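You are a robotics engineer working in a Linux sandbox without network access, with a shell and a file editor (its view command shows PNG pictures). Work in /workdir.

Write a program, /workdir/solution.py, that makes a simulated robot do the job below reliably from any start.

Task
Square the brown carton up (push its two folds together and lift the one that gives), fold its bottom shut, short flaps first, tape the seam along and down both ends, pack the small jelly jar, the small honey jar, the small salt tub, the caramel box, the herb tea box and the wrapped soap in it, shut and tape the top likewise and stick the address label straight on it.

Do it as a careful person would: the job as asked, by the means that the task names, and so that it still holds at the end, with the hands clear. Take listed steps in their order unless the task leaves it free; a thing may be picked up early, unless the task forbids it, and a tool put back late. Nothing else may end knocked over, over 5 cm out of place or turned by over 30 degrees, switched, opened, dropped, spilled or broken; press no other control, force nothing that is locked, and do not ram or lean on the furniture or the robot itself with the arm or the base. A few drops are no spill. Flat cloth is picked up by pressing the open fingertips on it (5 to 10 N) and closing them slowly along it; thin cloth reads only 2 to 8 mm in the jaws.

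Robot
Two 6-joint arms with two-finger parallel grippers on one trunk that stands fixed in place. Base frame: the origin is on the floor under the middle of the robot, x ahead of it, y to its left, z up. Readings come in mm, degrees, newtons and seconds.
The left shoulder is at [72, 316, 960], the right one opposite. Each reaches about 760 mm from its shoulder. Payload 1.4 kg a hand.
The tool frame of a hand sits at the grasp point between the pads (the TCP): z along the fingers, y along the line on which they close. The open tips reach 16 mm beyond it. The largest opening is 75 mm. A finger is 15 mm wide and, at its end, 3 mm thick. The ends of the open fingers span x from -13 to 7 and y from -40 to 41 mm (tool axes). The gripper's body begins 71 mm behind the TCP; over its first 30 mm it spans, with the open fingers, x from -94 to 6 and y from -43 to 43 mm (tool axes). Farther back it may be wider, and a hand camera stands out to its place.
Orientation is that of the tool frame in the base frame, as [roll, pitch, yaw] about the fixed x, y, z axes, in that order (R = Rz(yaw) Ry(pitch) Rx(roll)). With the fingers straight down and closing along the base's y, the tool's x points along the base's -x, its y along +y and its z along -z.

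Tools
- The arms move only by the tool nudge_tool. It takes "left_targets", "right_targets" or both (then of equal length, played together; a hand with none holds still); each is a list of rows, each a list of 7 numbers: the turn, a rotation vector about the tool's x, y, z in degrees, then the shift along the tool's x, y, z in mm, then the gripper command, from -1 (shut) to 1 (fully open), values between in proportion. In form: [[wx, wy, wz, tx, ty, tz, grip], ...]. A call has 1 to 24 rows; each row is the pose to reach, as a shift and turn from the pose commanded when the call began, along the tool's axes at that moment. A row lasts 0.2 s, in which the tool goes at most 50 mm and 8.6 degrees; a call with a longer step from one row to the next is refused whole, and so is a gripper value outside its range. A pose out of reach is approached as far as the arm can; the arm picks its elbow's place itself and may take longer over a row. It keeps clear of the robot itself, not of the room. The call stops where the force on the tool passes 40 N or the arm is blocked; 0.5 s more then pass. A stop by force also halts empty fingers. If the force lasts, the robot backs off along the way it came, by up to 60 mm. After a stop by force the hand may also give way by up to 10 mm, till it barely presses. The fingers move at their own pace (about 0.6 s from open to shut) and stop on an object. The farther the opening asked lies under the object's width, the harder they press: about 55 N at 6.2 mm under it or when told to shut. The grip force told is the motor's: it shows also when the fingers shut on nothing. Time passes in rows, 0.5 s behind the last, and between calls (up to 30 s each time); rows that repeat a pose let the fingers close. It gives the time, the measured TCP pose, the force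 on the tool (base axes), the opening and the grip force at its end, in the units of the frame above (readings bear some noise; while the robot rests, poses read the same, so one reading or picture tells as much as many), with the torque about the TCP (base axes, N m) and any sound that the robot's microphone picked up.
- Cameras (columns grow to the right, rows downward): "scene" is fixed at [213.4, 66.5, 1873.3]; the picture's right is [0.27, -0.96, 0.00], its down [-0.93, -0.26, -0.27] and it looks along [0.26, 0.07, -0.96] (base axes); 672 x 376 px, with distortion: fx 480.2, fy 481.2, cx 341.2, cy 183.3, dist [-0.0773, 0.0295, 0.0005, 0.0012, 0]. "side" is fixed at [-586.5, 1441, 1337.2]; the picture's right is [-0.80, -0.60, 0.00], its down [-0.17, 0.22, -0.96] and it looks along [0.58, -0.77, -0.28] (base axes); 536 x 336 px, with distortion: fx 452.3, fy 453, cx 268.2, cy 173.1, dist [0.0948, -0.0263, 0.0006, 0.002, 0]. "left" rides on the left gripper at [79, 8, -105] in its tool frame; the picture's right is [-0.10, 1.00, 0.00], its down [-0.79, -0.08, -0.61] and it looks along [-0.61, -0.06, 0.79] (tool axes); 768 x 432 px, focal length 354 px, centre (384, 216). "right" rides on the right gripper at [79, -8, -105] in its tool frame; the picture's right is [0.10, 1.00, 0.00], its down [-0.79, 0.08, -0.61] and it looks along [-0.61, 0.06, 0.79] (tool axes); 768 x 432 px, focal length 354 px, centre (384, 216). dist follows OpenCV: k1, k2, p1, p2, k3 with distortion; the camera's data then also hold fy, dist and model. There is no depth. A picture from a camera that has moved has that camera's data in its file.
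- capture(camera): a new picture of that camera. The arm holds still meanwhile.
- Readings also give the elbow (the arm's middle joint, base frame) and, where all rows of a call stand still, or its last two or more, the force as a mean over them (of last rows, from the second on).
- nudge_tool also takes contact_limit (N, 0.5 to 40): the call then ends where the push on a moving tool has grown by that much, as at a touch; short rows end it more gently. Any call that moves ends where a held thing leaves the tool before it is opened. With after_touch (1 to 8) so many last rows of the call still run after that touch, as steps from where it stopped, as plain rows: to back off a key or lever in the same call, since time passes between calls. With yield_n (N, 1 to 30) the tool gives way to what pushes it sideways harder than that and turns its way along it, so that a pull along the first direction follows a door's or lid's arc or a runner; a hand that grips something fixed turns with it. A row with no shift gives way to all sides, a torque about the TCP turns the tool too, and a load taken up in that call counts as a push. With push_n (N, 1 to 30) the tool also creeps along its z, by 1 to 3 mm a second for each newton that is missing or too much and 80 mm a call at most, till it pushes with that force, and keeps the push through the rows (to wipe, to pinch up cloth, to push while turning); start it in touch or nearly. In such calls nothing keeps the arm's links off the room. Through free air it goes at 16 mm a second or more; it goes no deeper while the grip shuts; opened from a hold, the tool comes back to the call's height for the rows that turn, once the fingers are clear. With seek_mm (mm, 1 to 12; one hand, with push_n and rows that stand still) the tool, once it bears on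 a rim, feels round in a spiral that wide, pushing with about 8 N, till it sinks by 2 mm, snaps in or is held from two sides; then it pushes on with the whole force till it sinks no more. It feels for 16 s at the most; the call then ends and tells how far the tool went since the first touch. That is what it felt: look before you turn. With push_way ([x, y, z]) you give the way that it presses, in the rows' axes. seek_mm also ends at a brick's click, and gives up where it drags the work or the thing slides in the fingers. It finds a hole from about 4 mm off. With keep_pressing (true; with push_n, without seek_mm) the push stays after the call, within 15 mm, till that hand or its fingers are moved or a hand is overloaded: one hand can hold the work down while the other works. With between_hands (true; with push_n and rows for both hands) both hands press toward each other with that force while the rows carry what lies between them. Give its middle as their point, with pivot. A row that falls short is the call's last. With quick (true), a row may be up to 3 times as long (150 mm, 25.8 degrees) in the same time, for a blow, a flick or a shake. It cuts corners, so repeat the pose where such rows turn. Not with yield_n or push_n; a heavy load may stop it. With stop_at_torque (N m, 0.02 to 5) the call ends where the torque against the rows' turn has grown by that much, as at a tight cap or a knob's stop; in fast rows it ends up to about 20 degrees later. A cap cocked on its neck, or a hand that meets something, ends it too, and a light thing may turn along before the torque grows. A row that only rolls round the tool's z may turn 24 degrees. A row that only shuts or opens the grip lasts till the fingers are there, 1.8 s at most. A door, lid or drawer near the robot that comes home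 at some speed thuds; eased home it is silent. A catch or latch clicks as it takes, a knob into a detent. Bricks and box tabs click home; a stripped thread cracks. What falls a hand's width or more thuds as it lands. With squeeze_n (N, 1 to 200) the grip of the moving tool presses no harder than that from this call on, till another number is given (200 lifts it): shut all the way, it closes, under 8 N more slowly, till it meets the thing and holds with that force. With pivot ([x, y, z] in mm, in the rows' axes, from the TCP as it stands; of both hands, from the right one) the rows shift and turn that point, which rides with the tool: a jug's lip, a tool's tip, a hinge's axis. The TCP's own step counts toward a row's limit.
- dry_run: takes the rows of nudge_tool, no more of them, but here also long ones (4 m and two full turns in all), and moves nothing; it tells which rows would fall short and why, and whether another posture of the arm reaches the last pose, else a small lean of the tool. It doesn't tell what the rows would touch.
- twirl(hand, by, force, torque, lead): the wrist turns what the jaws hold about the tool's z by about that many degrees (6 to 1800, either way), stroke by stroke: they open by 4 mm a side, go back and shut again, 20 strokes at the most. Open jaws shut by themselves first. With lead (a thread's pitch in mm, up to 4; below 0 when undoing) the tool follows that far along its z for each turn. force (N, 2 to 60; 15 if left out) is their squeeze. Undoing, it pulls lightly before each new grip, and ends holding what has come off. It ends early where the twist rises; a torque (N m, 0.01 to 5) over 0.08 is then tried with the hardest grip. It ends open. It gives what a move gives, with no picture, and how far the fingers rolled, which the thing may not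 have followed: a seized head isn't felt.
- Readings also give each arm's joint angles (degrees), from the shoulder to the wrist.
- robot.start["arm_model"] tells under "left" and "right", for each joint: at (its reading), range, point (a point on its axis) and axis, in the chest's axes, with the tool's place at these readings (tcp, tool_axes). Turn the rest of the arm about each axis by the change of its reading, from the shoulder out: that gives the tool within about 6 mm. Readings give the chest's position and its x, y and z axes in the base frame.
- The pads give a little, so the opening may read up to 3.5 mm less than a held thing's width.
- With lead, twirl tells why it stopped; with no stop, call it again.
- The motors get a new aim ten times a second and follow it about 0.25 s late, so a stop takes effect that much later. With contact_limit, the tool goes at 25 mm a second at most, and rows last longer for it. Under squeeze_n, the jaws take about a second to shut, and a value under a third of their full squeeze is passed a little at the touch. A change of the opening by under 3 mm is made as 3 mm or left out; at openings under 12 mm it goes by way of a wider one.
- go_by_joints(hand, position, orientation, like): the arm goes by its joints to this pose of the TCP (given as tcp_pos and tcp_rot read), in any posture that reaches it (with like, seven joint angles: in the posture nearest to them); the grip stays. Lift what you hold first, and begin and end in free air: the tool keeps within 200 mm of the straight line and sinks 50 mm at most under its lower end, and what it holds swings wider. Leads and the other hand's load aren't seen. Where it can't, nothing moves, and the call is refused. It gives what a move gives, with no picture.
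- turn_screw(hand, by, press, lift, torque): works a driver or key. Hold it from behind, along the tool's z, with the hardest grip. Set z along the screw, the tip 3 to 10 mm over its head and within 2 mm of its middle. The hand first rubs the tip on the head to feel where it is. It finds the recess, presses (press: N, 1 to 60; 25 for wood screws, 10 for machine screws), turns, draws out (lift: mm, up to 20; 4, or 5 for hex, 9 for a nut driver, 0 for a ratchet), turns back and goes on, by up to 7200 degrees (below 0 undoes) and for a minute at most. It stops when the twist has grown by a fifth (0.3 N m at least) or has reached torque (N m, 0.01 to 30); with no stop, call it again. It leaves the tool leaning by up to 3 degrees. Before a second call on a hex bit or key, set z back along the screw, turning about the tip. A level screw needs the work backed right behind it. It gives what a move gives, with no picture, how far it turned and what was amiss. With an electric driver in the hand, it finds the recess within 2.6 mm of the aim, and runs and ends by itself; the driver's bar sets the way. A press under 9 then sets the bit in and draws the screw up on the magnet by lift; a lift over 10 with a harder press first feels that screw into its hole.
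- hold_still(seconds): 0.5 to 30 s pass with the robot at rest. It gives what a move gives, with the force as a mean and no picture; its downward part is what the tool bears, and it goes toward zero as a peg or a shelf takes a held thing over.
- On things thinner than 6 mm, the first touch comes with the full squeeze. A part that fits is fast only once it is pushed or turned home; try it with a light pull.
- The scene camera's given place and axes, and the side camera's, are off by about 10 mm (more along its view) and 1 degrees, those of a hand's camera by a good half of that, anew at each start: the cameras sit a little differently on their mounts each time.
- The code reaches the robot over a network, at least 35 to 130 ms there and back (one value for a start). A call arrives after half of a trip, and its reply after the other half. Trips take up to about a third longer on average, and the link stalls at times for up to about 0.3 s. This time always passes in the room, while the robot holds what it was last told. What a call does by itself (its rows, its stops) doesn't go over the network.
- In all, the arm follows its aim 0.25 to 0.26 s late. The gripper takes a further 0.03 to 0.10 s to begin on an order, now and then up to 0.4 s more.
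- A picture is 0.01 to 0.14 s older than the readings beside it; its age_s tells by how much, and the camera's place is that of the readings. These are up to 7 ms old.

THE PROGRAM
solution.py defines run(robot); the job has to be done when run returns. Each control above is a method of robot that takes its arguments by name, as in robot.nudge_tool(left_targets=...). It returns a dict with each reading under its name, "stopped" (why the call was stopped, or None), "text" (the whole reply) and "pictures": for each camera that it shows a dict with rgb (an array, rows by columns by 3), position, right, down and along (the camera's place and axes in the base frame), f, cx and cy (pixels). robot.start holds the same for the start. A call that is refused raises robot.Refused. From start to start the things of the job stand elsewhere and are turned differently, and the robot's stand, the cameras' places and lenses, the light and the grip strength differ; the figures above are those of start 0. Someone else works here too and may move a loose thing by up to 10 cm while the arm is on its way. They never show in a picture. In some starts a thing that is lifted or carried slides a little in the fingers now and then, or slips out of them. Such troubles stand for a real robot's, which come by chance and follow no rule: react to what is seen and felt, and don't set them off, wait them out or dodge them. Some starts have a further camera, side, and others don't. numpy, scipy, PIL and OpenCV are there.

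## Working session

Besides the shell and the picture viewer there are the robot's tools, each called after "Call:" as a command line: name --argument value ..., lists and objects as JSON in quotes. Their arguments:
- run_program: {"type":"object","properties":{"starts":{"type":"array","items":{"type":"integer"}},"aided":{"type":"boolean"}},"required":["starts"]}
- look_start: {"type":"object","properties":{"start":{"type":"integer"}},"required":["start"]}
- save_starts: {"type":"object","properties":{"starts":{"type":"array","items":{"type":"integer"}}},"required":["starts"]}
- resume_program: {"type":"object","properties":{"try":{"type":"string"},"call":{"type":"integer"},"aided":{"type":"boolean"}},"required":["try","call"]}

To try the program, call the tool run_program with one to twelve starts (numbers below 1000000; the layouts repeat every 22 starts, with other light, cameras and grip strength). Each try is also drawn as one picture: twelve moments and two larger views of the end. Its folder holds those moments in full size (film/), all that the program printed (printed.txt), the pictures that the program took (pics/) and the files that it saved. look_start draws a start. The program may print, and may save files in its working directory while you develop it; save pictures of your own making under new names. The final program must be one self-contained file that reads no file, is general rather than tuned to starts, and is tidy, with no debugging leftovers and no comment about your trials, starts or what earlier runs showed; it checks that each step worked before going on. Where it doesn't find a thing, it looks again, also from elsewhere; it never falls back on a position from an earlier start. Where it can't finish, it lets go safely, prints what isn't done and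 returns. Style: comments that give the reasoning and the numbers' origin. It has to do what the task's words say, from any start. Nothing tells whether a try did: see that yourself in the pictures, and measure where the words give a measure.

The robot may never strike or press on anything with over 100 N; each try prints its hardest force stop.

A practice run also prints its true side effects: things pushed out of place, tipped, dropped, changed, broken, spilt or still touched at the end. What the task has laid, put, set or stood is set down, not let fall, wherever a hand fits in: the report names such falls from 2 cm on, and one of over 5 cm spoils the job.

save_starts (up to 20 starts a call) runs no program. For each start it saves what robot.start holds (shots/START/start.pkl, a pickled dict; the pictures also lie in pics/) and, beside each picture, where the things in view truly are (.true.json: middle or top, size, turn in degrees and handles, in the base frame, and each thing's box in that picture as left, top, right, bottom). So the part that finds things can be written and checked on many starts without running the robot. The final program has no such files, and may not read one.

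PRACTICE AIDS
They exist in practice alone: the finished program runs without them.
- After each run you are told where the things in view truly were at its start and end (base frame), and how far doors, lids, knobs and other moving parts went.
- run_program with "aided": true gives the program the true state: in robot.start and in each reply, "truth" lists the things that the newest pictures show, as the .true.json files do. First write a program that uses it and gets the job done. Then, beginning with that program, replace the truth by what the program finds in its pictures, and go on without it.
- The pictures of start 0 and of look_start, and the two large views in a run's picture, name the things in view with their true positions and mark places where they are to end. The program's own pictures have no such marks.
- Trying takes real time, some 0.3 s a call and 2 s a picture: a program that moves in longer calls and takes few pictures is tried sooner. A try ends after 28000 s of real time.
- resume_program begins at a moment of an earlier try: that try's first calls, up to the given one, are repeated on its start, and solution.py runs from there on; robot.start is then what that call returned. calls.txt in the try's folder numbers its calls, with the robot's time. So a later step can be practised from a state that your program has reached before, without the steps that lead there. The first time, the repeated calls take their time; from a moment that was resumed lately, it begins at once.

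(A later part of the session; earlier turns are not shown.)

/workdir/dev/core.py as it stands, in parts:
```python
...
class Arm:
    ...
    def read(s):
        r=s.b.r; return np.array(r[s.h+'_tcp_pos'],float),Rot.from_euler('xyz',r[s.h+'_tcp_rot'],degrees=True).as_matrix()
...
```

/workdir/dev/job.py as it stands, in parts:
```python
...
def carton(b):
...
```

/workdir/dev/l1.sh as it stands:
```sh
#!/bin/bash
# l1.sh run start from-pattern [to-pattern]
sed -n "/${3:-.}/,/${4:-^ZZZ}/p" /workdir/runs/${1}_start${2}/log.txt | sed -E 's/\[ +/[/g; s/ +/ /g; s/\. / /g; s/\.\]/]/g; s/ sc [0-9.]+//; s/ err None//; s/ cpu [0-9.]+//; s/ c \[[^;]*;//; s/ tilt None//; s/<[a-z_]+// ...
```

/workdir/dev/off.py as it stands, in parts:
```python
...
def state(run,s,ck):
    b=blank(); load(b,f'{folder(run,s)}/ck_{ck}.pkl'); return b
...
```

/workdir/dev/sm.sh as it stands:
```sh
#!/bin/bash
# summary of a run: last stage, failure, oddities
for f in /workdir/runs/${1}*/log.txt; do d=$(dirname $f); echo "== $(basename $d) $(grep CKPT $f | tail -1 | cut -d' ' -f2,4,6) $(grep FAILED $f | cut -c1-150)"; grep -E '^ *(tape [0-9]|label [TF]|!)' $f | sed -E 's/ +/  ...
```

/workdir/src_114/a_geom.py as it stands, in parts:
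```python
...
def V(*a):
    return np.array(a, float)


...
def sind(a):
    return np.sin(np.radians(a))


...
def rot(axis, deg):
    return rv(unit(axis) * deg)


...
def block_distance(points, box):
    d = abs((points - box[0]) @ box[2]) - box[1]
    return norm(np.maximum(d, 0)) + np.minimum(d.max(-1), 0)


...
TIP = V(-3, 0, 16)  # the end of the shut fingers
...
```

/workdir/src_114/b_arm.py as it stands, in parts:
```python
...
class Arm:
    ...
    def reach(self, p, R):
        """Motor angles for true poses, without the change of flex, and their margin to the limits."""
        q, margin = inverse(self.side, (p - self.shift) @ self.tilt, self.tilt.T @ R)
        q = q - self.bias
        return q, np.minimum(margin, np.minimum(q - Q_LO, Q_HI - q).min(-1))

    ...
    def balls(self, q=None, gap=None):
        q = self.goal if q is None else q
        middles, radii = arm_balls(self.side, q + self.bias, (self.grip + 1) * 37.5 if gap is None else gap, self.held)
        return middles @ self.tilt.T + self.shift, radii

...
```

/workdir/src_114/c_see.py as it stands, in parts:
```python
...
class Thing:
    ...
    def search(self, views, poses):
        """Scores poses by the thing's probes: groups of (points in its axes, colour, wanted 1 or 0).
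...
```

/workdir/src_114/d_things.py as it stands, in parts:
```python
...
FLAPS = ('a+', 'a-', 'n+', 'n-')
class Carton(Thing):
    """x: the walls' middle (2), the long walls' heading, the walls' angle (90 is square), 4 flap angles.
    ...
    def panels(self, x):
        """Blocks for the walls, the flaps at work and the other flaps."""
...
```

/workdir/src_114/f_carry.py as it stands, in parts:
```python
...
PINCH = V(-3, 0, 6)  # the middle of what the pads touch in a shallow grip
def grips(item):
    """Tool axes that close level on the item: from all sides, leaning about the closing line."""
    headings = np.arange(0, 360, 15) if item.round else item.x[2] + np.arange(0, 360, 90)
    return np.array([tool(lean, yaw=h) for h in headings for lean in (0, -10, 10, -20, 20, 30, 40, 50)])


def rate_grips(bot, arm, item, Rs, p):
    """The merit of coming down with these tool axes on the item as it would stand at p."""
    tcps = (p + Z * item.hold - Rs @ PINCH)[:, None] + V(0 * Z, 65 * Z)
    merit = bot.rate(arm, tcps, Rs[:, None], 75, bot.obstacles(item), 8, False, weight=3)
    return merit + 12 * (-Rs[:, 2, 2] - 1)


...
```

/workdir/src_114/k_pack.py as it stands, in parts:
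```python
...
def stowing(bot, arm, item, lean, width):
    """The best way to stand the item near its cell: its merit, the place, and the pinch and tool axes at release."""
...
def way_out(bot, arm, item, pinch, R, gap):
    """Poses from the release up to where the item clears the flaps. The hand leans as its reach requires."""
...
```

```bash
cd /workdir; dev/sm.sh 114 8; dev/l1.sh 114 85 'CKPT open' | grep -v "^#[0-9]* go" | cut -c1-150 | sed -n '1,200p' | grep -nE "saw|places|open_tube|!" | head -70
```

```text
== 114_start70 end 795 1077 
 ! 313 heard: snap
 tape 23 22 22 22 21 20 19 17 15 13 21 -100
 ! 667 heard: snap, rip
 ! 668 heard: snap, rip
 ! 719 heard: snap, rip
 ! 720 heard: snap
 tape 22 22 21 20 20 18 17 14 13 12 19 23
 label True 1.0 [15.3 31.5 0.8]
== 114_start71 end 852 1064 
 ! 330 heard: snap
 tape 22 23 24 24 24 25 24 23 24 24 20 -100
 ! 585 right hand : row 1 (row 1: the arm would meet the other arm; short by 19.0 mm and 2.0 degrees
 ! 586 right hand : row 1 (row 1: the arm would meet the other arm; short by 23.0 mm and 2.0 degrees
 ! 587 right hand : row 1 (row 1: the arm would meet the other arm; short by 24.0 mm and 2.0 degrees
 ! 588 right hand : row 1 (row 1: the arm would meet the other arm; short by 29.0 mm and 2.0 degrees
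 ! 589 right hand : row 1 (row 1: the arm would meet the other arm; short by 34.0 mm and 3.0 degrees
 ! 594 right hand : row 1 (row 1: the arm would meet the other arm; short by 4.0 mm and 1.0 degrees)
== 114_start72 end 862 1090 
 ! 317 heard: snap
 tape 22 22 21 20 20 20 20 20 18 17 24 24
 ! 717 heard: snap, rip
 ! 720 heard: snap, rip
 ! 774 heard: snap, rip, snap
 tape 21 21 20 18 18 17 16 16 14 13 22 25
 label True 1.0 [14.5 28.1 -0.5]
== 114_start73 end 863 1099 
 ! 353 heard: snap
 tape 23 22 23 24 25 25 25 25 24 23 23 24
 ! 717 heard: snap, rip
 ! 718 heard: snap, rip
 ! 771 heard: snap, rip
 ! 772 heard: snap
 tape 25 25 24 25 25 24 24 23 22 22 23 26
 label True 1.0 [17.5 22.8 -0.4]
== 114_start75 end 884 1117 
 ! 343 heard: snap
 tape 21 20 20 20 21 21 21 20 20 21 22 26
 ! 711 heard: snap, rip
 ! 762 heard: rip, snap, rip
 ! 763 heard: snap
 ! 775 right hand : row 1 (row 1: the arm can't take that pose from this posture; short by 0.0 mm an
 tape 25 23 23 22 22 22 21 20 20 20 25 23
 label True 1.0 [12.9 28.1 -0.6]
== 114_start79 end 790 1013 
 ! 312 heard: snap
 tape 22 22 22 22 21 23 23 23 21 20 21 28
 ! 657 heard: snap, rip
 ! 660 heard: snap, rip
 ! 714 heard: snap, rip
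 ! 715 heard: snap
 tape 22 21 22 21 21 20 20 19 18 18 21 27
 label True 1.0 [13.1 30.5 -0.4]
== 114_start80 end 910 1170 
 ! 81 stopped in row 4 (right hand): the held thing left the tool; the commanded pose is now the mea
 ! 343 heard: snap
 tape 16 23 24 23 22 23 22 23 23 23 20 21
 ! 742 heard: snap, rip
 ! 793 heard: rip, snap, rip
 ! 794 heard: snap
 tape 24 24 24 24 24 24 23 23 22 22 23 26
 label True 1.0 [13.3 29.7 0.6]
== 114_start83 end 850 1082 
 ! 336 heard: snap
 tape 23 23 23 23 22 22 22 21 21 22 24 16
 ! 701 heard: snap, rip
 ! 705 heard: snap, rip
 ! 760 heard: snap, rip
 ! 761 heard: snap
 tape 22 21 21 19 19 18 17 16 16 14 25 26
 label True 1.0 [12.7 26.1 -0.5]
== 114_start84 pack 399 530 FAILED pack the honey jar does not go into the carton
 ! 317 heard: snap
 tape 18 17 18 20 20 20 19 17 14 12 22 23
 ! Failed: the honey jar does not go into the carton
== 114_start85 open 32 34 FAILED open the carton did not open
 ! Failed: the carton did not open
== 114_start86 end 823 1018 
 ! 309 heard: snap
 tape 24 24 23 23 23 23 24 23 22 22 23 11
 ! 672 heard: snap, rip
 ! 674 heard: snap, rip
 ! 727 heard: rip, snap, rip
 ! 728 heard: snap
 tape 23 22 22 21 21 21 21 20 17 17 23 24
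 label True 1.0 [16.1 30.7 -0.4]
== 114_start87 end 829 1121 
 ! 81 stopped in row 4 (right hand): the held thing left the tool; the commanded pose is now the mea
 ! 344 heard: snap
 tape 23 23 24 24 23 24 23 22 21 20 24 26
 ! 698 heard: snap, rip
 ! 702 heard: snap, rip
 ! 753 heard: rip, snap, rip
 ! 754 heard: snap
 tape 24 24 24 22 22 21 22 22 21 20 24 25
3: saw tape gun [496 -417 46] moved 2 sup 0.79/124 err [1 1.6 1.3] 
11:places [495 -20 -98] [480 -45 -32] [470 -45 -32] [500 -55 -32] [500 -55 -32] [450 5 -32] [485 -416 51] [496 -417.4 46.3]
13: saw flat carton [436 1 -89] moved 1 sup 0.83/338 err [0.7 0.6 0.6] 
14: saw salt tub [491 231 -0] moved 11 sup 0.58/42 err [-41.2 10.2 0 ] 
17: saw salt tub [531 219 -0] moved 42 sup 0.78/61 err [-0.8 -2.4 0 ] 
18: saw salt tub [532 217 1] moved 2 sup 0.69/41 err [0.2 -3.8 0 ] 
25: saw soap [279 -160 88] moved 1 sup 1.00/62 err [1.7 1.2 0.8] 
32: saw flat carton [435 0 -90] moved 0 sup 0.81/368 err [0.3 0.4 0.4] 
47: saw flat carton [494 -15 -99] moved 14 sup 0.79/324 err [-0.1 0.8 0.3] 
48: saw flat carton [493 -15 -98] moved 1 sup 0.85/270 err [-1.3 1 0.6] 
49:#107 open_tube | l [525 188 747] e[3 5 22] f[1.3 -4.1 -6.2] g0 CLEAR-0 | r [464 -214 723] e[0 -1 1] f[-0 0.1 -3.2] g0
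50:#108 open_tube | l [526 187 746] e[6 16 21] f[0.7 -9.3 -10.3] g0 | r [467 -189 722] e[1 11 0] f[-0.1 1 -1 ] g0
51:#109 open_tube | l [498 115 739] e[-21 -54 13] f[0.3 -0.8 -0.3] g0 | r [485 -132 734] e[18 65 12] f[0.5 1.3 -1.5] g0
52:#110 open_tube | r [484 -130 757] e[18 67 12] f[-0.3 -0 2.3] g0
53:#111 ><open_tube | l [491 98 745] e[-28 -70 18] f[-0.4 -0.8 0 ] g0 | r [486 -108 765] e[20 88 19] f[0.3 0.4 1.5] g0
54:#112 ><open_tube | l [483 80 753] e[-36 -88 26] f[-0.2 -0.9 -0.3] g0 | r [488 -83 773] e[22 111 26] f[0.1 0 1.5] g0
55:#113 ><open_tube | l [470 64 758] e[-48 -103 30] f[-0.7 -0.1 0.5] g0 | r [493 -60 785] e[26 133 38] f[0.2 0.6 0.8] g0
57:#115 open_tube | l [482 86 750] e[-2 0 -4] f[0.5 -0.1 -0.1] g0 | r [488 -90 770] e[0 0 2] f[-0.2 -0.1 -1.2] g0
59: saw flat carton [509 54 -98] moved 71 sup 0.80/299 err [0 -1.3 0 ] 
61: saw flat carton [509 55 -98] moved 1 sup 0.84/345 err [0.3 -0.3 0 ] 
77: saw flat carton [495 -14 -98] moved 13 sup 0.79/326 err [-0.3 1.3 -0 ] 
78: saw flat carton [494 -14 -98] moved 1 sup 0.87/273 err [-1.5 1.5 0.1] 
79:#151 open_tube | l [523 188 747] e[2 4 22] f[0.8 -3.6 -5.4] g0 CLEAR-2 | r [464 -213 723] e[-2 -1 1] f[-0.1 0.1 -2.8] g0
80:#152 open_tube | l [525 187 747] e[5 15 22] f[0.6 -9.1 -10.1] g0 CLEAR4 | r [469 -188 722] e[1 12 0] f[0.1 1.1 -1.3] g0
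81:#153 open_tube | l [494 116 732] e[-24 -55 6] f[0.2 0.1 0.9] g0 | r [483 -135 731] e[14 62 9] f[0.5 1.7 -1.1] g0
82:#154 open_tube | r [485 -130 756] e[15 66 11] f[-0.7 -0.2 3.5] g0
83:#155 ><open_tube | l [489 102 738] e[-29 -68 11] f[-0.2 -0.4 0.4] g0 | r [485 -110 763] e[16 86 17] f[0.1 -0 2 ] g0
84:#156 ><open_tube | l [483 88 746] e[-35 -82 19] f[-0.2 -0.5 0.3] g0 | r [489 -90 771] e[19 104 25] f[0.4 0.3 1.4] g0
85:#157 ><open_tube | l [477 73 754] e[-40 -96 26] f[-0.1 -0.6 0.3] g0 | r [493 -70 781] e[23 123 34] f[0.1 0.4 1.3] g0
87:#159 open_tube | l [477 86 744] e[-4 0 -5] f[0.3 -0 0 ] g0 | r [489 -88 768] e[-1 1 2] f[-0.3 -0.3 -0.8] g0
89: saw flat carton [508 58 -97] moved 73 sup 0.86/321 err [0.6 -0.2 0.6] 
90: saw flat carton [508 58 -97] moved 1 sup 0.83/338 err [0.7 0.3 0.6] 
105: saw flat carton [495 -15 -98] moved 15 sup 0.80/330 err [0.8 0.9 0.7] 
106: saw flat carton [493 -15 -98] moved 2 sup 0.87/276 err [-1.1 0.9 0.9] 
107:#195 open_tube | l [525 188 747] e[4 5 22] f[1 -4.1 -6.1] g0 CLEAR-0 | r [464 -213 723] e[-1 0 1] f[-0.3 -0.1 -2.4] g0
108:#196 open_tube | l [528 187 747] e[8 16 22] f[0.1 -9.3 -10.2] g0 | r [470 -188 723] e[3 12 1] f[-0.1 1.1 -1.2] g0
109:#197 open_tube | l [495 114 740] e[-23 -55 13] f[0.1 -0.4 -0 ] g0 | r [486 -132 734] e[18 65 11] f[0.5 1.2 -1.5] g0
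110:#198 open_tube | r [485 -131 757] e[17 67 11] f[-0.2 -0 2.3] g0
111:#199 ><open_tube | l [489 94 748] e[-29 -74 21] f[-0.5 -0.4 0.5] g0 | r [486 -104 765] e[18 92 19] f[0.4 0.3 1.8] g0
112:#200 ><open_tube | l [479 75 757] e[-38 -92 29] f[-0.5 -0.7 0.1] g0 | r [492 -75 777] e[24 119 30] f[-0.1 -0.1 1.9] g0
113:#201 ><open_tube | l [469 56 767] e[-47 -111 38] f[-0.7 -0.5 0.3] g0 | r [492 -48 790] e[24 145 42] f[-0.1 -0 1.6] g0
115:#203 open_tube | l [480 87 748] e[-3 0 -5] f[-0.1 0.2 -0 ] g0 | r [488 -89 768] e[-1 -1 2] f[-0.4 -0.1 -0.8] g0
117: saw flat carton [507 53 -98] moved 70 sup 0.64/248 err [-0.1 -2.4 0.4] 
118: saw flat carton [508 55 -98] moved 2 sup 0.85/350 err [0.4 -0.4 0.4] 
133: saw flat carton [496 -12 -98] moved 10 sup 0.78/330 err [-0 0.7 0.3] 
134: saw flat carton [494 -12 -97] moved 1 sup 0.85/271 err [-1.1 0.5 0.5] 
135:#239 open_tube | l [523 191 747] e[2 4 22] f[1 -3.8 -5.7] g0 CLEAR-4 | r [469 -210 723] e[0 0 1] f[0 -0 -2.9] g0
136:#240 open_tube | l [526 190 746] e[6 15 22] f[0.5 -9.2 -10.1] g0 CLEAR2 | r [473 -185 722] e[2 13 0] f[0.3 1.2 -1.6] g0
137:#241 open_tube | l [494 117 736] e[-23 -55 9] f[0.4 0 0.9] g0 | r [488 -129 732] e[17 65 10] f[0.4 1.3 -0.9] g0
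138:#242 open_tube | r [488 -129 756] e[17 66 11] f[-0.3 0.2 2 ] g0
139:#243 ><open_tube | l [488 104 741] e[-29 -68 14] f[-0.3 -1.1 -0.1] g0 | r [490 -104 765] e[18 89 19] f[0.2 0.3 1.1] g0
140:#244 ><open_tube | l [481 86 750] e[-35 -86 23] f[-0.5 -0.9 0.2] g0 | r [492 -79 774] e[21 113 27] f[0.3 0.3 1.6] g0
141:#245 ><open_tube | l [471 68 759] e[-45 -103 30] f[-0.4 -0.3 0.5] g0 | r [496 -55 786] e[24 135 39] f[0.4 0.9 0.5] g0
143:#247 open_tube | l [479 89 746] e[-3 0 -4] f[0.1 -0 -0.5] g0 | r [490 -85 769] e[0 0 3] f[-0.3 -0.2 -1.2] g0
145: ! Failed: the carton did not open
```

```bash
cd /workdir; dev/l1.sh 114 84 'CKPT pack' | cut -c1-150 | tail -n +12 | head -90
```

```text
#412 stow<> | l [503 3 896] e[-3 -1 -6] f[0.3 -0 1.5] g50
#413 stow<> | l [505 3 882] e[-2 -1 3] f[0.4 0.1 -1 ] g50
#414 stow<> | l [512 5 858] e[-1 1 1] f[1.5 -0.3 -2.7] g50
#415 stow<> | l [518 5 835] e[-2 1 -1] f[1.5 -0.5 -2.7] g50
#416 stow<> | l [519 5 813] e[-1 1 0] f[1.5 -0.4 -2.7] g50
#417 stow<> | l [525 4 791] e[-3 0 0] f[1.3 -0.2 -1.4] g50
#418 stow<> | l [531 2 772] e[-3 -1 -1] f[1 0 -0.8] g50
 short -1 gap 50.5
#419 stow<> | l [534 -1 771] e[1 -4 5] f[1.2 0.2 -2.1] g50
#420 stow<> | l [534 -1 770] e[1 -3 5] f[1 0.2 -1.9] g61
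#421 stow<> | l [506 3 961] e[0 0 -7] f[-0.9 0.4 2.7] g61
 ITEMS cin [461.0, 1.0, 728.0] jelly[78 31 30] t0
#423 go | l [307 253 827] e[-1 -1 0] f[0.4 0.2 -3.8] g75
 saw honey jar [310 253 -2] moved 3 sup 0.89/75 err [1.9 0.7 0 ] 
#425 take | l [309 254 757] e[-3 0 0] f[0.4 0.1 -4.1] g75
#426 take | l [308 253 755] e[-3 0 -1] f[0.2 0.2 -2.1] g52
#427 take | l [310 253 836] e[-1 0 0] f[-0.1 0.6 4.4] g52
#428 go | l [428 43 965] e[-2 -1 -1] f[-0.1 -0.4 -0.1] g52
 saw carton [459 5 -32 90 3 3 8 -8] moved 2 sup 0.87/324 cin [461, 1, 728] yaw 147.0; rb=90 bt=1 ft=1 lt=1 rt=1 bw=91 rw=89
#432 stow<> | l [428 44 965] e[-2 -1 -1] f[0 -0.2 0.2] g52
#433 stow<> | l [430 46 946] e[-1 0 2] f[0.4 -0.3 -2.2] g52
#434 stow<> | l [428 47 920] e[-2 0 -1] f[0.6 -0.3 -1.3] g52
#435 stow<> | l [429 47 899] e[-2 -1 -1] f[0.4 0.1 -0.4] g52
#436 stow<> | l [429 48 877] e[-2 -1 0] f[0.1 0.3 0.2] g52
#437 stow<> | l [435 49 855] e[-3 0 0] f[-0 0.4 0.4] g52
#438 stow<> | l [439 47 839] e[-6 -2 6] f[1.9 0.9 -4.5] g52
#439 stow<> | l [434 45 830] e[-2 -10 19] f[1.1 2.4 -6.3] g52
 short 61 gap 51.8
#440 stow<> | l [428 46 959] e[-3 0 -7] f[-0.5 0.6 4.4] g52
#441 go | l [428 46 959] e[-3 0 -7] f[-0.4 0.5 4.3] g52
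 saw carton [459 6 -32 90 4 3 8 -11] moved 1 sup 0.82/308 cin [461, 1, 728] yaw 147.0; rb=90 bt=1 ft=2 lt=1 rt=1 bw=91 rw=89
#445 stow<> | l [428 44 961] e[-2 1 -5] f[-0.6 0.4 3.3] g52
#446 stow<> | l [428 43 945] e[-2 0 1] f[0.5 -0.3 -2 ] g52
#447 stow<> | l [429 44 921] e[-1 0 0] f[0.5 -0.2 -1.5] g52
#448 stow<> | l [428 44 899] e[-2 -1 -1] f[0.4 0.1 -0.1] g52
#449 stow<> | l [427 46 878] e[-3 0 0] f[0.2 0.3 -0 ] g52
#450 stow<> | l [435 46 855] e[-2 -1 0] f[-0.2 0.4 0.4] g52
#451 stow<> | l [435 43 840] e[-1 -4 6] f[1.4 0.7 -3.4] g52
#452 stow<> | l [432 43 831] e[-4 -10 20] f[1.5 2.2 -7 ] g52
 short 62 gap 51.8
#453 stow<> | l [428 43 961] e[-2 1 -5] f[-0.4 0.4 3.6] g52
#454 go | l [427 47 961] e[-3 1 -5] f[-0 0.3 2.6] g52
 saw carton [458 7 -32 90 3 5 8 -9] moved 1 sup 0.84/325 cin [461, 1, 728] yaw 147.0; rb=90 bt=1 ft=1 lt=1 rt=1 bw=91 rw=89
#458 stow<> | l [426 39 968] e[-3 -1 2] f[0 -0 0.2] g52
#459 stow<> | l [428 40 946] e[-2 0 2] f[0.7 -0.3 -2.5] g52
#460 stow<> | l [428 40 921] e[-2 -1 0] f[0.5 -0 -1.2] g52
#461 stow<> | l [427 42 899] e[-2 0 0] f[0.2 0.2 -0 ] g52
#462 stow<> | l [428 43 878] e[-2 0 0] f[0.1 0.2 0 ] g52
#463 stow<> | l [434 44 856] e[-2 0 0] f[-0.3 0.5 0.6] g52
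#464 stow<> | l [441 41 841] e[-3 -2 7] f[1.3 1.1 -3.8] g52
#465 stow<> | l [437 40 832] e[1 -10 20] f[0.6 2.3 -6.4] g52
#466 stow<> | l [431 37 823] e[3 -19 33] f[0.9 3.7 -11.1] g52
 short 53 gap 51.5
#467 stow<> | l [427 39 960] e[-3 0 -6] f[-0.4 0.6 3.8] g52
#468 go | l [428 46 961] e[-3 1 -5] f[-0.3 0.4 2.4] g52
 saw carton [458 7 -32 91 3 5 8 -10] moved 0 sup 0.85/323 cin [461, 1, 728] yaw 147.0; rb=90 bt=1 lt=1 rt=1 bw=91 rw=89
#472 stow<> | l [432 34 968] e[-2 1 2] f[-0.1 -0 -0.9] g52
#473 stow<> | l [432 34 942] e[-2 0 -2] f[0.3 -0.1 -0.7] g52
#474 stow<> | l [432 34 922] e[-2 0 0] f[0.2 -0.2 -0.4] g52
#475 stow<> | l [430 36 901] e[-3 1 1] f[0.1 0.1 -0.8] g52
#476 stow<> | l [430 37 878] e[-3 1 0] f[0.2 0.2 -0.1] g52
#477 stow<> | l [431 36 857] e[-2 0 1] f[0.2 0.3 -0.1] g52
#478 stow<> | l [432 35 835] e[-2 -1 1] f[0.3 0.6 -1.6] g52
#479 stow<> | l [432 37 836] e[-2 -7 25] f[1.6 2 -6 ] g52
#480 stow<> | l [427 35 829] e[1 -15 39] f[1.6 3.4 -12.5] g52
 short 59 gap 51.5
#481 stow<> | l [433 33 963] e[-1 -1 -3] f[0 0.1 2.2] g52
 ! Failed: the honey jar does not go into the carton
FAILED pack the honey jar does not go into the carton
```

```bash
cd /workdir; cat dev/sh.py; ls runs/114_start84/pics | tail -22 | tr '\n' ' '; ls runs/114_start85/pics | tail -12| tr '\n' ' '; ls runs/114_start85/film; sed -n '/^def arm_balls/,$p' src/a_geom.py | head -40; grep -n "HAND_BALLS\|^BALLS\|FINGER_ENDS" src/a_geom.py
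```

```text
"""sh.py run start cols scale n1 n2 ...: pictures (by capture number) with the things' outlines as the program had them"""
exec(open('/workdir/dev/off.py').read())
run,s,cols,scale=sys.argv[1:5]; ns=list(map(int,sys.argv[5:]))
b,views,T=pictures(run,s,lambda L:L['n'] in ns)
ims=[]
for v in views:
    th=[]
    for cls,name,state_,x in v.L['things']:
        t=Item(name) if cls=='Item' else Carton(x,state_) if cls=='Carton' else globals()[cls](); t.x=x; th.append(t)
    im=cv2.resize(draw(v,th,th),(768,432)); cv2.putText(im,str(v.L['n']),(5,20),0,.7,(0,255,255),2); ims.append(im)
c=int(cols); ims+=[ims[0]*0]*(-len(ims)%c)
cv2.imwrite('/workdir/v/a.png',cv2.resize(np.vstack([np.hstack(ims[i:i+c]) for i in range(0,len(ims),c)]),None,fx=float(scale),fy=float(scale),interpolation=cv2.INTER_AREA))
458_left.json 458_left.png 459_right.json 459_right.png 470_scene.json 470_scene.png 471_left.json 471_left.png 472_right.json 472_right.png 483_scene.json 483_scene.png 484_left.json 484_left.png 485_right.json 485_right.png 497_scene.json 497_scene.png 498_left.json 498_left.png 499_right.json 499_right.png 254_scene.json 254_scene.png 255_left.json 255_left.png 256_right.json 256_right.png 259_scene.json 259_scene.png 260_left.json 260_left.png 261_right.json 261_right.png 00_0s.png
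01_23s.png
02_67s.png
03_83s.png
04_105s.png
05_129s.png
06_157s.png
07_182s.png
08_210s.png
09_244s.png
10_273s.png
11_312s.png
def arm_balls(side, q, gap, held=None):
    """Middles and radii of balls that cover the hand, the links and what the hand holds."""
    p, R, (S, E, P, W, _, x5) = forward(side, q)
    own = hand_balls(side, gap) if held is None else np.r_[hand_balls(side, gap), held]
    links = [W - 70 * x5, (W + P) / 2 - 30 * x5] + [P + (E - P) * t for t in (0, .2, .4, .6, .8, 1)] \
        + [E + (S - E) * t for t in (.2, .4, .6)]
    middles = np.concatenate([p[..., None, :] + np.einsum('...ij,kj->...ki', R, own[:, :3]),
                              np.stack(links, -2)], -2)
    return middles, np.r_[own[:, 3], 40, 38, 38, 36, 36, 36, 42, 52, 42, 36, 36]


188:FINGER_ENDS = [0, 1, 2, 9, 10, 11]  # the balls of hand_balls that are meant to touch things
189:HAND_BALLS = 26
```

View /workdir/runs/114_start84/film.png

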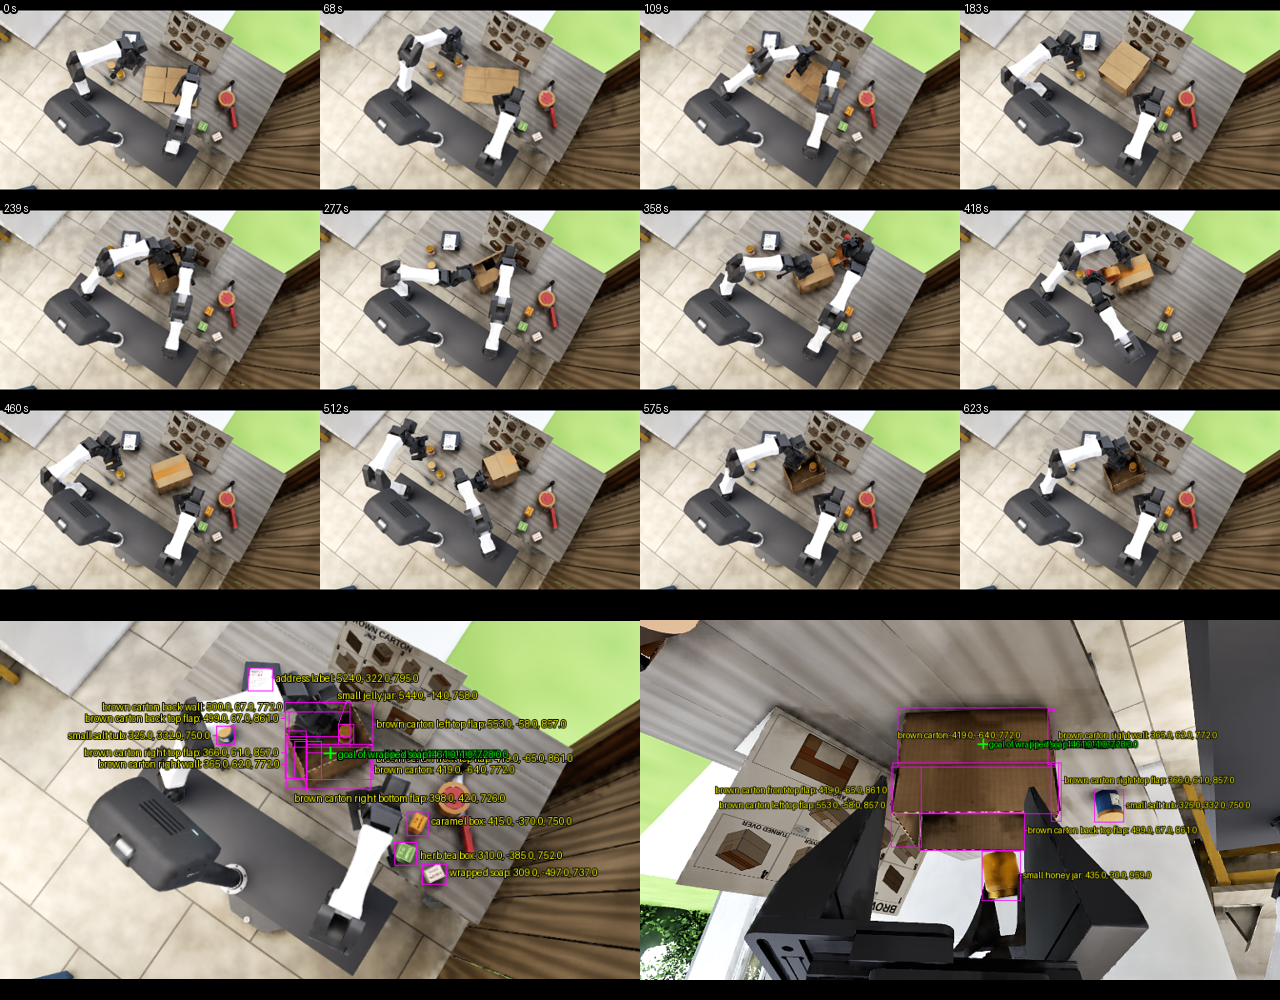

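```bash
cd /workdir; cat dev/off.py | head -40; sed -n '/^FINGER_ENDS/,/^def arm_balls/p' src/a_geom.py; sed -n '/^class Carton/,/^GOODS/p' src/d_things.py
```

```text
"""offline harness"""
import glob,pickle,sys,os,time,json
exec('\n'.join(open(f).read() for f in sorted(glob.glob('/workdir/src/*.py'))+['/workdir/dev/hooks.py']))
sys.path.insert(0,'/workdir'); from mont import mont
class Fake: pass
def blank():
    r=Fake(); r.start=pickle.load(open('/workdir/shots/17/start.pkl','rb')); return Bot(r)
def folder(run,s): return f'/workdir/runs/{int(run):03d}_start{s}'
def state(run,s,ck):
    b=blank(); load(b,f'{folder(run,s)}/ck_{ck}.pkl'); return b
def pictures(run,s,pick=lambda L:True,raw=False,b=None):
    """views as the program had them; raw: without calibration"""
    d=folder(run,s); b=b or blank(); views=[]; T={}
    Ls=pickle.load(open(d+'/pics.pkl','rb')); files=sorted(glob.glob(d+'/pics/*.png'))[-len(Ls):]
    for L,file in zip(Ls,files):
        assert L['cam'] in file
        if not pick(L): continue
        b.reading=L['r']
        for a in b.arms:
            a.__dict__.update({k:v for k,v in L['arms'][a.name].items() if k!='error'})
            if not raw: a.error[:]=L['arms'][a.name]['error']; a.recalibrate()
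        if not raw: b.scene_error[:]=L['scene_error']
        v=View(dict(L['pic'],rgb=cv2.imread(file)[:,:,::-1].copy()),b,getattr(b,L['cam'],None)); v.L=L; views.append(v)
        T.update({t['name']:t for t in L['r'].get('truth',[])})
    return b,views,T
def draw(v,things,others=()):
    im=np.clip(v.rgb*120,0,255).astype(np.uint8)[:,:,::-1].copy(); im[v.hidden>0]=im[v.hidden>0]//2+V(60,0,0).astype(np.uint8)
    for t in things:
        if t.x is None: continue
        rows,h=outline(v,t,others)
        if len(rows):
            o,d=find_edges(v.map(t.colour),h,rows,3)
            for r,o,d in zip(rows,o,d): cv2.circle(im,tuple(np.rint(r[3:5]).astype(int).tolist()),1,(0,255,0) if d>.2 and abs(o)<2 else (0,0,255),-1)
    return im[::-1,::-1].copy() if v.arm else im
class Sim:
    """ideal stand-in: arms go where told; for catching bugs and clearances"""
    def __init__(s,b): s.b=b; s.t=0
    def reading(s):
        r=dict(s.b.reading); r.update(clock=s.t,stopped=None,text='')
        for a in s.b.arms:
FINGER_ENDS = [0, 1, 2, 9, 10, 11]  # the balls of hand_balls that are meant to touch things
HAND_BALLS = 26


def hand_balls(side, gap):
    """Balls (x, y, z, radius) that cover the fingers, their flared roots, the body and the camera."""
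    g, balls = gap / 2, []
    for k in (1, -1):
        balls += [(-3, k * (g + 2), 10, 5), (-5, k * (g + 4), -3, 8), (-8, k * (g + 7), -20, 12),
                  (-25, k * (g + 8), -35, 13), (-8, k * (g + 12), -47, 15), (-42, k * (g + 12), -54, 15),
                  (-76, k * (g + 12), -56, 15), (-14, k * 25, -72, 20), (-74, k * 25, -72, 20)]
    balls += [(-44, 0, -100, 32), (-44, 0, -135, 32), (-44, 0, -166, 34),
              (82, -8 * side, -108, 20), (-5, 0, -137, 8), (11, 0, -135, 8), (28, 0, -132, 8), (45, 0, -128, 8)]
    return np.array(balls, float)


def arm_balls(side, q, gap, held=None):
class Carton(Thing):
    """x: the walls' middle (2), the long walls' heading, the walls' angle (90 is square), 4 flap angles.

    a runs along the long walls and n across them; a flap is named by the side that it hangs on.
    Lying on a long wall or on end, it has the flaps at work toward the robot; otherwise they are on top.
    """
    reaches, enough = (20, 14, 10, 7, 5, 3), (0.55, 60)

    def __init__(self, x, state, taped=False):
        super().__init__('carton', card, np.array(x, float))
        self.state = state  # 'lying', 'on flaps', 'on end' or 'upright'
        self.taped = taped  # whether the flaps at work are

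    @property
    def spread(self):
        """Tape fixes the flaps, and with them the walls' angle."""
        return V(25, 25, 10, 0.1 if self.taped or self.state in ('on end', 'upright') else 10, *[0.1 if self.taped else 6] * 4)

    def placed(self, x):
        """The middle and the axes: along the long walls, across them, toward the flaps at work."""
        a = toward(x[2])
        if self.state == 'lying':
            return V(x[0], x[1], TABLE + CARD + SHORT / 2 * sind(x[3])), a, Z, np.cross(a, Z)
        if self.state == 'on end':
            return V(x[0], x[1], TABLE + CARD + LONG / 2), Z, np.cross(Z, a), -a
        return V(x[0], x[1], TABLE + RIM['n'] + (FLAP if self.state == 'on flaps' else CARD)), a, np.cross(Z, a), Z

    def panels(self, x):
        """Blocks for the walls, the flaps at work and the other flaps."""
        middle, a, n, w = self.placed(x)
        d = n * sind(x[3]) + a * cosd(x[3])
        walls, flaps, lower = [], [], []
        for key, angle in zip(FLAPS, x[4:]):
            sign, rim = (1 if key[1] == '+' else -1), RIM[key[0]]
            run, length, shift = (d, SHORT, a * LONG / 2) if key[0] == 'a' else (a, LONG, d * SHORT / 2)
            out = np.cross(run, w)
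            out = out * np.sign(out @ shift) * sign
            wall = middle + sign * shift + out * CARD / 2
            walls.append(block(wall, (length / 2, rim, CARD / 2), np.c_[run, w, out]))
            for group, up, t in ((flaps, w, angle), (lower, -w, 90 * (self.state in ('on end', 'upright')))):
                reach, face = up * cosd(t) - out * sind(t), up * sind(t) + out * cosd(t)
                hinge = wall + up * rim - out * CARD / 2
                group.append(block(hinge + reach * FLAP / 2 + face * CARD / 2,
                                   (length / 2 - 3, FLAP / 2, CARD / 2), np.c_[run, reach, face]))
        return walls, flaps, lower

    def parts(self, x):
        return [corners(b) for group in self.panels(x) for b in group]

    def blocks(self):
        return sum(self.panels(self.x), [])

    @property
    def yaws(self):
        return self.x[2] + np.arange(-48, 49, 8)

    def search(self, views, poses):
        """Scores poses by how much more card than anything else the carton's hull covers in the pictures."""
        hull = np.concatenate(self.parts(np.r_[0, 0, 0, self.x[3:]])) - Z * TABLE
        hull, score = hull[ConvexHull(hull.round(-1)).vertices], np.zeros(len(poses))
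        along = toward(poses[:, 2])[:, None]
        hulls = poses[:, None] * LEVEL + along * hull[:, :1] + np.cross(Z, along) * hull[:, 1:2] + Z * (TABLE + hull[:, 2:])
        for view in views:
            gain = cv2.resize((view.map(card) / FULL - 0.5) * (view.hidden == 0), None, fx=1 / 8, fy=1 / 8, interpolation=cv2.INTER_AREA)
            pixels, depth = view.project(hulls)
            area = (view.K[0, 0] * 200 / 8 / max(300, norm(self.p - view.eye))) ** 2
            for i in np.nonzero(depth.min(1) > 20)[0]:
                mask = np.zeros(gain.shape, np.uint8)
                fill(mask, (pixels[i] - 3.5) / 8)
                score[i] += gain[mask > 0].sum() / area
        return score

    def cover(self, views, flap, angle):
        """How much more card than anything else its outline would hold with one flap at this angle, in square cm."""
        total, parts = 0, self.parts(np.where(np.arange(8) == 4 + FLAPS.index(flap), angle, self.x))
        for view in views:
            mask = np.zeros(view.hidden.shape, np.uint8)
            for pixels, depth in map(view.project, parts):
                if depth.min() > 20:
                    fill(mask, pixels)
            gains = view.map(card)[(mask > 0) & (view.hidden == 0)] / FULL - 0.5
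            total += gains.sum() * (norm(self.top - view.eye) / view.K[0, 0] / 10) ** 2
        return total

    @property
    def top(self):
        """The middle of the face that the shut flaps make."""
        return self.placed(self.x)[0] + Z * (RIM['n'] + 2)

    def expect(self, **angles):
        """Sets flap angles, named far (a+), near (a-), left (n+) and right (n-)."""
        for name, angle in angles.items():
            self.x[4 + ('far', 'near', 'left', 'right').index(name)] = angle


class Sheet(Thing):
    """The upper faces of the flat carton. Its cut edges lie in shadow, so these give the sharper outline."""
    spread = V(40, 40, 10)
    reaches, enough = (20, 14, 8, 5, 3), (0.3, 60)
    yaws = np.arange(-150, -29, 6)

    def __init__(self, x=None):
        super().__init__('flat carton', lit_card, x)

    def parts(self, x):
        a = toward(x[2])  # to the right; the short wall lies on the left and slopes down to its fold
        faces = []
        for u0, u1, w0, w1 in ((-185, -35, -47, 47), (-35, 185, -50.5, 50.5), (-182, -39, 47, 123),
                               (-182, -39, -123, -47), (-31, 181, 50.5, 126.5), (-31, 181, -126.5, -50.5)):
            faces.append(np.array([V(x[0], x[1], TABLE + 13 + min(u + 35, 0) * 0.035) + a * u + np.cross(Z, a) * w
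                                   for u in (u0, u1) for w in (w0, w1)]))
        return faces

    def blocks(self):
        return [block(self.p + Z * 7, (185, 127, 7), rot(Z, self.x[2]))]

    def probes(self):
        inside = grid(np.linspace(-165, 165, 6), np.linspace(-108, 108, 4), [10])
        outside = np.r_[grid((-205, 205), (-90, 0, 90), [5]), grid(np.linspace(-150, 150, 4), (-147, 147), [5])]
        return [(inside, card, 1), (outside, card, 0)]


def ring(radius, z, count=8):
    return toward(np.arange(count) * 360 / count) * radius + Z * z


def rim(half_length, half_width, z):
    u, w = np.linspace(-half_length, half_length, 9), np.linspace(-half_width, half_width, 7)
    return np.r_[grid(u, w[[0, -1]], [z]), grid(u[[0, -1]], w, [z])]


def local(x, points):
    """Points given in a thing's own axes (heights over the table), in the base frame."""
    return V(x[0], x[1], TABLE) + np.asarray(points, float) @ rot(Z, x[2]).T


# Length, width and height, whether it is round, the colour of its top and that of its sides.
GOODS = {'herb tea box': (V(50, 50, 64), False, leaf, leaf), 'jelly jar': (V(52, 52, 62), True, gold, red),
```

```bash
cd /workdir; export OMP_NUM_THREADS=1; dev/l1.sh 114 84 'CKPT pack' | head -13 | cut -c1-150; grep -n "^FLAPS\|^RIM\|^LONG\|^HALF" src/*.py; cat > /tmp/a.py <<'EOF'
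exec(open('/workdir/dev/off.py').read())
b=state(114,84,'pack'); L=b.left; b.packed=[]
item=[t for t in b.items if t.name=='honey jar'][0]; item.x=V(310,253,0)
b.packed=[(76,42,V(52,52,62))]
b.carton.x=V(459,5,-32,90,3,3,8,-8)
Rs=grips(item); Rs=Rs[abs(Rs[:,2,0])<sind(25)]
tk=rate_grips(b,L,item,Rs,item.p); ln=np.round(np.degrees(np.arcsin(-Rs[:,2,0])))
true=Carton((461,1,-33,90,1,1,1,1),'upright')
for lean in sorted(set(ln)):
    m,place,pinch,R=stowing(b,L,item,lean,52)
    ways=way_out(b,L,item,pinch,R,60)
    print('lean',lean,'take',tk[ln==lean].max().round(),'merit',round(m),place,(pinch+R@(TIP-PINCH)).round(),'z',R[:,2]@rot(Z,-32),'x',R[:,0]@rot(Z,-32))
    for p,A in ways[:5]:
        q=L.reach(p-A@PINCH,A)[0]; mid,rad=L.balls(q,52); o=''
        for c in (b.carton,true):
            w,f,_=c.panels(c.x); d=np.array([block_distance(mid,x)-rad for x in w+f]); i,j=np.unravel_index(np.argsort(d.ravel())[:2],d.shape)
            o+=' | '+' '.join(f'{"wf"[a//4]}{FLAPS[a%4]} b{k} {d[a,k]:.0f}' for a,k in zip(i,j))
        print('    ',(p+A@(TIP-PINCH)).round(),o)
EOF
python3 /tmp/a.py
```

```text
CKPT pack call 399 t 530
#400 go | l [414 415 827] e[-3 0 0] f[-0 0.3 -0 ] g75
 saw jelly jar [414 415 5] moved 3 sup 0.91/70 err [-1.3 0.5 0 ] 
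#402 take | l [412 416 758] e[-2 0 2] f[-0.3 0.3 -3.2] g75
#403 take | l [410 415 756] e[-3 0 -1] f[-0.4 0.2 -2 ] g50
#404 take | l [410 416 834] e[-3 0 -2] f[0.6 0.1 3.6] g50
#405 go | l [506 2 964] e[-3 -1 -4] f[0.8 -0.4 -1.1] g50
 saw carton [458 4 -32 90 4 4 7 -5] moved 3 sup 0.89/322 cin [460, 1, 728] yaw 147.0; bt=1 ft=1 lt=1 rt=1 bw=91 lw=89 rw=89
#409 stow<> | l [504 2 965] e[-2 -1 -3] f[0.4 -0.2 -0.3] g50
#410 stow<> | l [503 3 944] e[-2 0 -2] f[0.2 0.1 -0.1] g50
#411 stow<> | l [503 3 916] e[-3 0 -8] f[-0.1 0.2 1.8] g50
#412 stow<> | l [503 3 896] e[-3 -1 -6] f[0.3 -0 1.5] g50
#413 stow<> | l [505 3 882] e[-2 -1 3] f[0.4 0.1 -1 ] g50
src/d_things.py:57:LONG, SHORT, FLAP, CARD = 220.0, 150.0, 76.0, 4.0
src/d_things.py:58:HALF = SHORT / 2 + CARD  # from the seam to a long wall's outside
src/d_things.py:59:RIM = {'a': 47.0, 'n': 50.5}  # the flaps' creases over the walls' middle: short and long flaps
src/d_things.py:60:FLAPS = ('a+', 'a-', 'n+', 'n-')
lean -20.0 take 38.0 merit 34 [-60.  44.] [442.  81. 770.] z [-0.2  0.1 -1. ] x [-0.   1.   0.1]
     [442.  81. 770.]  | fn+ b24 10 fa- b13 13 | fa- b13 9 fn+ b25 10
     [443.  77. 789.]  | fa- b13 15 fn+ b4 15 | fa- b13 12 wn+ b0 14
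     [451.  70. 811.]  | fn+ b4 16 wn+ b0 18 | wn+ b0 16 fa- b13 17
     [459.  63. 833.]  | fn+ b4 17 fn+ b0 18 | fn- b17 13 fn+ b0 17
     [452.  62. 855.]  | fn+ b2 16 fn+ b1 17 | fa- b13 19 fn- b15 21
lean -10.0 take 39.0 merit 35 [-62.  44.] [438.  75. 769.] z [-0.2  0.1 -1. ] x [0.  1.  0.1]
     [438.  75. 769.]  | fn+ b24 9 fn+ b25 11 | fn+ b25 7 fa- b13 8
     [440.  72. 788.]  | fa- b15 14 fa- b13 15 | fa- b13 11 fa- b14 12
     [447.  65. 810.]  | fa- b15 19 fa- b13 19 | fn- b17 16 fa- b13 17
     [447.  57. 832.]  | fa- b15 19 fa- b13 19 | fa- b13 17 fn- b8 18
     [447.  56. 854.]  | fn+ b11 21 fn+ b13 21 | fa- b13 21 fa- b12 22
lean -0.0 take 39.0 merit 35 [-62.  42.] [435.  71. 769.] z [-0.2 -0.  -1. ] x [-0.  1. -0.]
     [435.  71. 769.]  | fn+ b23 8 fn+ b24 9 | fn+ b24 5 fa- b13 8
     [438.  70. 788.]  | fn+ b16 11 fn+ b7 12 | fa- b13 12 fa- b14 13
     [446.  63. 810.]  | fn+ b16 14 fn+ b7 14 | fa- b13 17 fa- b14 18
     [446.  55. 832.]  | fn+ b13 15 fn+ b4 16 | fa- b13 17 fa- b14 20
     [446.  54. 854.]  | fn+ b4 16 fn+ b13 16 | fa- b13 21 fn+ b4 22
lean 10.0 take 39.0 merit 36 [-68.  40.] [426.  64. 770.] z [-0.1 -0.  -1. ] x [-0.4  0.9  0. ]
     [426.  64. 770.]  | fn+ b25 9 fn+ b24 9 | fn+ b25 5 fa- b13 8
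     [429.  63. 789.]  | fn+ b4 10 fn+ b7 12 | fa- b13 11 fn+ b4 11
     [437.  56. 811.]  | fn+ b4 11 fn+ b7 14 | fn- b15 8 fn- b17 10
     [445.  49. 833.]  | fn+ b4 12 fn- b15 13 | fn- b15 3 fn- b17 8
     [438.  49. 855.]  | fn- b15 17 fn+ b2 20 | fn- b15 9 fa- b13 21
lean 20.0 take 38.0 merit 35 [-68.  44.] [427.  60. 771.] z [-0.1 -0.  -1. ] x [-0.4  0.9  0. ]
     [427.  60. 771.]  | fn+ b25 9 fn+ b24 10 | fn+ b25 6 fa- b13 8
     [429.  60. 791.]  | fn+ b4 12 fa- b13 12 | fa- b13 10 fn- b15 11
     [429.  53. 813.]  | fn- b15 13 fn+ b4 14 | fn- b15 5 fn- b17 8
     [429.  45. 835.]  | fn+ b4 13 fa- b13 15 | fn- b15 9 fa- b13 14
     [429.  45. 857.]  | fa- b11 20 fa- b13 20 | fa- b11 18 fa- b13 19
```

```bash
cd /workdir; for d in runs/114_start* runs/112_start*; do echo -n "$(basename $d | cut -c1-3,10-) "; sed -n '/CKPT pack/,/CKPT slide/p' $d/log.txt | grep "saw carton" | python3 -c "
import sys,re,numpy as np
E=[];T={};P=[]
for l in sys.stdin:
    x=np.array(re.search(r'\[(.*?)\]',l)[1].split(),float); E.append(x[4:])
    for k,v in re.findall(r'(lt|rt|bt|ft)=(-?\d+)',l): T.setdefault(k,[]).append(int(v))
    m=re.search(r'cin \[(\d+), (-?\d+)',l)
    if m: P.append(x[:2]-np.array(m.groups(),float))
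if E: print('est',np.min(E,0).astype(int),np.max(E,0).astype(int),'true',[(min(T[k]),max(T[k])) for k in ('lt','rt','bt','ft') if k in T],'pos',np.mean(P,0).round(),np.abs(P).max(0))
else: print()
"; done; for d in runs/114_start*; do echo "$(basename $d) $(grep ' short' $d/log.txt | awk '{printf $2" "}')"; done
```

```text
11470 est [ 1  0  3 -3] [6 4 9 5] true [(1, 1), (1, 1), (1, 1), (-1, 0)] pos [-2.  4.] [4. 8.]
11471 est [ 4  1  1 -1] [6 4 8 2] true [(1, 1), (1, 1), (1, 1), (-2, -2)] pos [-1.  3.] [3. 5.]
11472 est [ 2  1 -1 -4] [4 3 7 5] true [(0, 0), (1, 1), (1, 1), (-1, 0)] pos [-2. -1.] [3. 4.]
11473 est [ 0  0 -2 -3] [7 4 8 3] true [(0, 0), (1, 1), (1, 1), (-2, -1)] pos [-0. -0.] [3. 5.]
11475 est [ 1  1  2 -4] [5 4 7 3] true [(1, 1), (1, 1), (1, 1), (-1, -1)] pos [-3.  6.] [4. 8.]
11479 est [ 1  0  2 -4] [4 4 5 3] true [(0, 0), (1, 1), (1, 1), (0, 0)] pos [-1.  3.] [2. 7.]
11480 est [-1 -1  1  0] [5 4 5 5] true [(-1, 1), (1, 1), (1, 1), (-2, 0)] pos [-1.  1.] [3. 4.]
11483 est [ 1  0 -1 -6] [7 5 8 1] true [(1, 1), (1, 1), (1, 1), (-1, -1)] pos [ 2. -4.] [3. 9.]
11484 est [  3   3   7 -11] [ 4  5  8 -5] true [(1, 1), (1, 1), (1, 1), (0, 2)] pos [-2.  5.] [3. 6.]
11485 
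11486 est [ 3  1  3 -4] [5 4 7 4] true [(1, 1), (1, 1), (1, 1), (0, 0)] pos [-1.  0.] [2. 1.]
11487 est [2 1 1 2] [6 4 6 5] true [(1, 1), (1, 1), (1, 1), (0, 0)] pos [-3.  1.] [7. 3.]
11245 est [3 1 2 0] [5 4 5 3] true [(1, 1), (1, 1), (1, 1), (0, 1)] pos [-2.  1.] [4. 5.]
11252 est [ 3  1  2 -2] [5 4 7 4] true [(1, 1), (1, 1), (1, 1), (0, 1)] pos [-2. -0.] [3. 2.]
11253 est [2 0 2 1] [5 5 7 4] true [(1, 1), (1, 1), (1, 1), (-1, 0)] pos [-2.  6.] [3. 9.]
11254 est [ 2  1  3 -6] [4 4 8 3] true [(0, 0), (1, 1), (1, 1), (-2, -2)] pos [-2. -0.] [4. 3.]
11255 est [0 2 3 1] [5 6 8 6] true [(0, 0), (1, 1), (1, 1), (-1, -1)] pos [-2.  1.] [3. 4.]
11256 est [ 4 -1 -1 -4] [6 3 9 2] true [(1, 1), (1, 1), (1, 1), (-1, 0)] pos [-1.  4.] [3. 6.]
11258 est [ 1  2  1 -4] [6 4 7 5] true [(1, 1), (1, 1), (1, 1), (0, 0)] pos [-2.  2.] [3. 4.]
11259 est [ 0  2 -3 -4] [5 6 8 7] true [(0, 0), (1, 1), (1, 1), (0, 0)] pos [-2. -0.] [5. 3.]
11260 est [ 4  1  1 -3] [ 7  5 10  2] true [(1, 1), (1, 1), (0, 1), (-2, 0)] pos [-2.  0.] [5. 2.]
11266 est [ 5  1  0 -1] [6 3 8 3] true [(1, 1), (1, 1), (0, 1), (0, 0)] pos [-1.  1.] [2. 4.]
11268 est [ 4  1 -1 -9] [6 3 8 1] true [(0, 0), (1, 1), (1, 1), (-2, -2)] pos [-0.  2.] [2. 5.]
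11269 est [ 4  1  3 -1] [6 3 8 3] true [(1, 1), (1, 1), (1, 1), (0, 0)] pos [1. 1.] [1. 3.]
114_start70 -1 1 2 3 4 7 
114_start71 0 1 1 0 2 5 585 586 587 588 589 594 
114_start72 0 0 2 1 3 1 
114_start73 0 0 7 1 3 0 
114_start75 0 0 3 1 2 5 775 
114_start79 0 1 5 1 4 1 
114_start80 0 8 2 0 5 36 35 2 
114_start83 0 0 2 1 3 2 
114_start84 -1 61 62 53 59 
114_start85 
114_start86 0 -1 2 0 3 1 
114_start87 -1 0 2 2 3 2 
```

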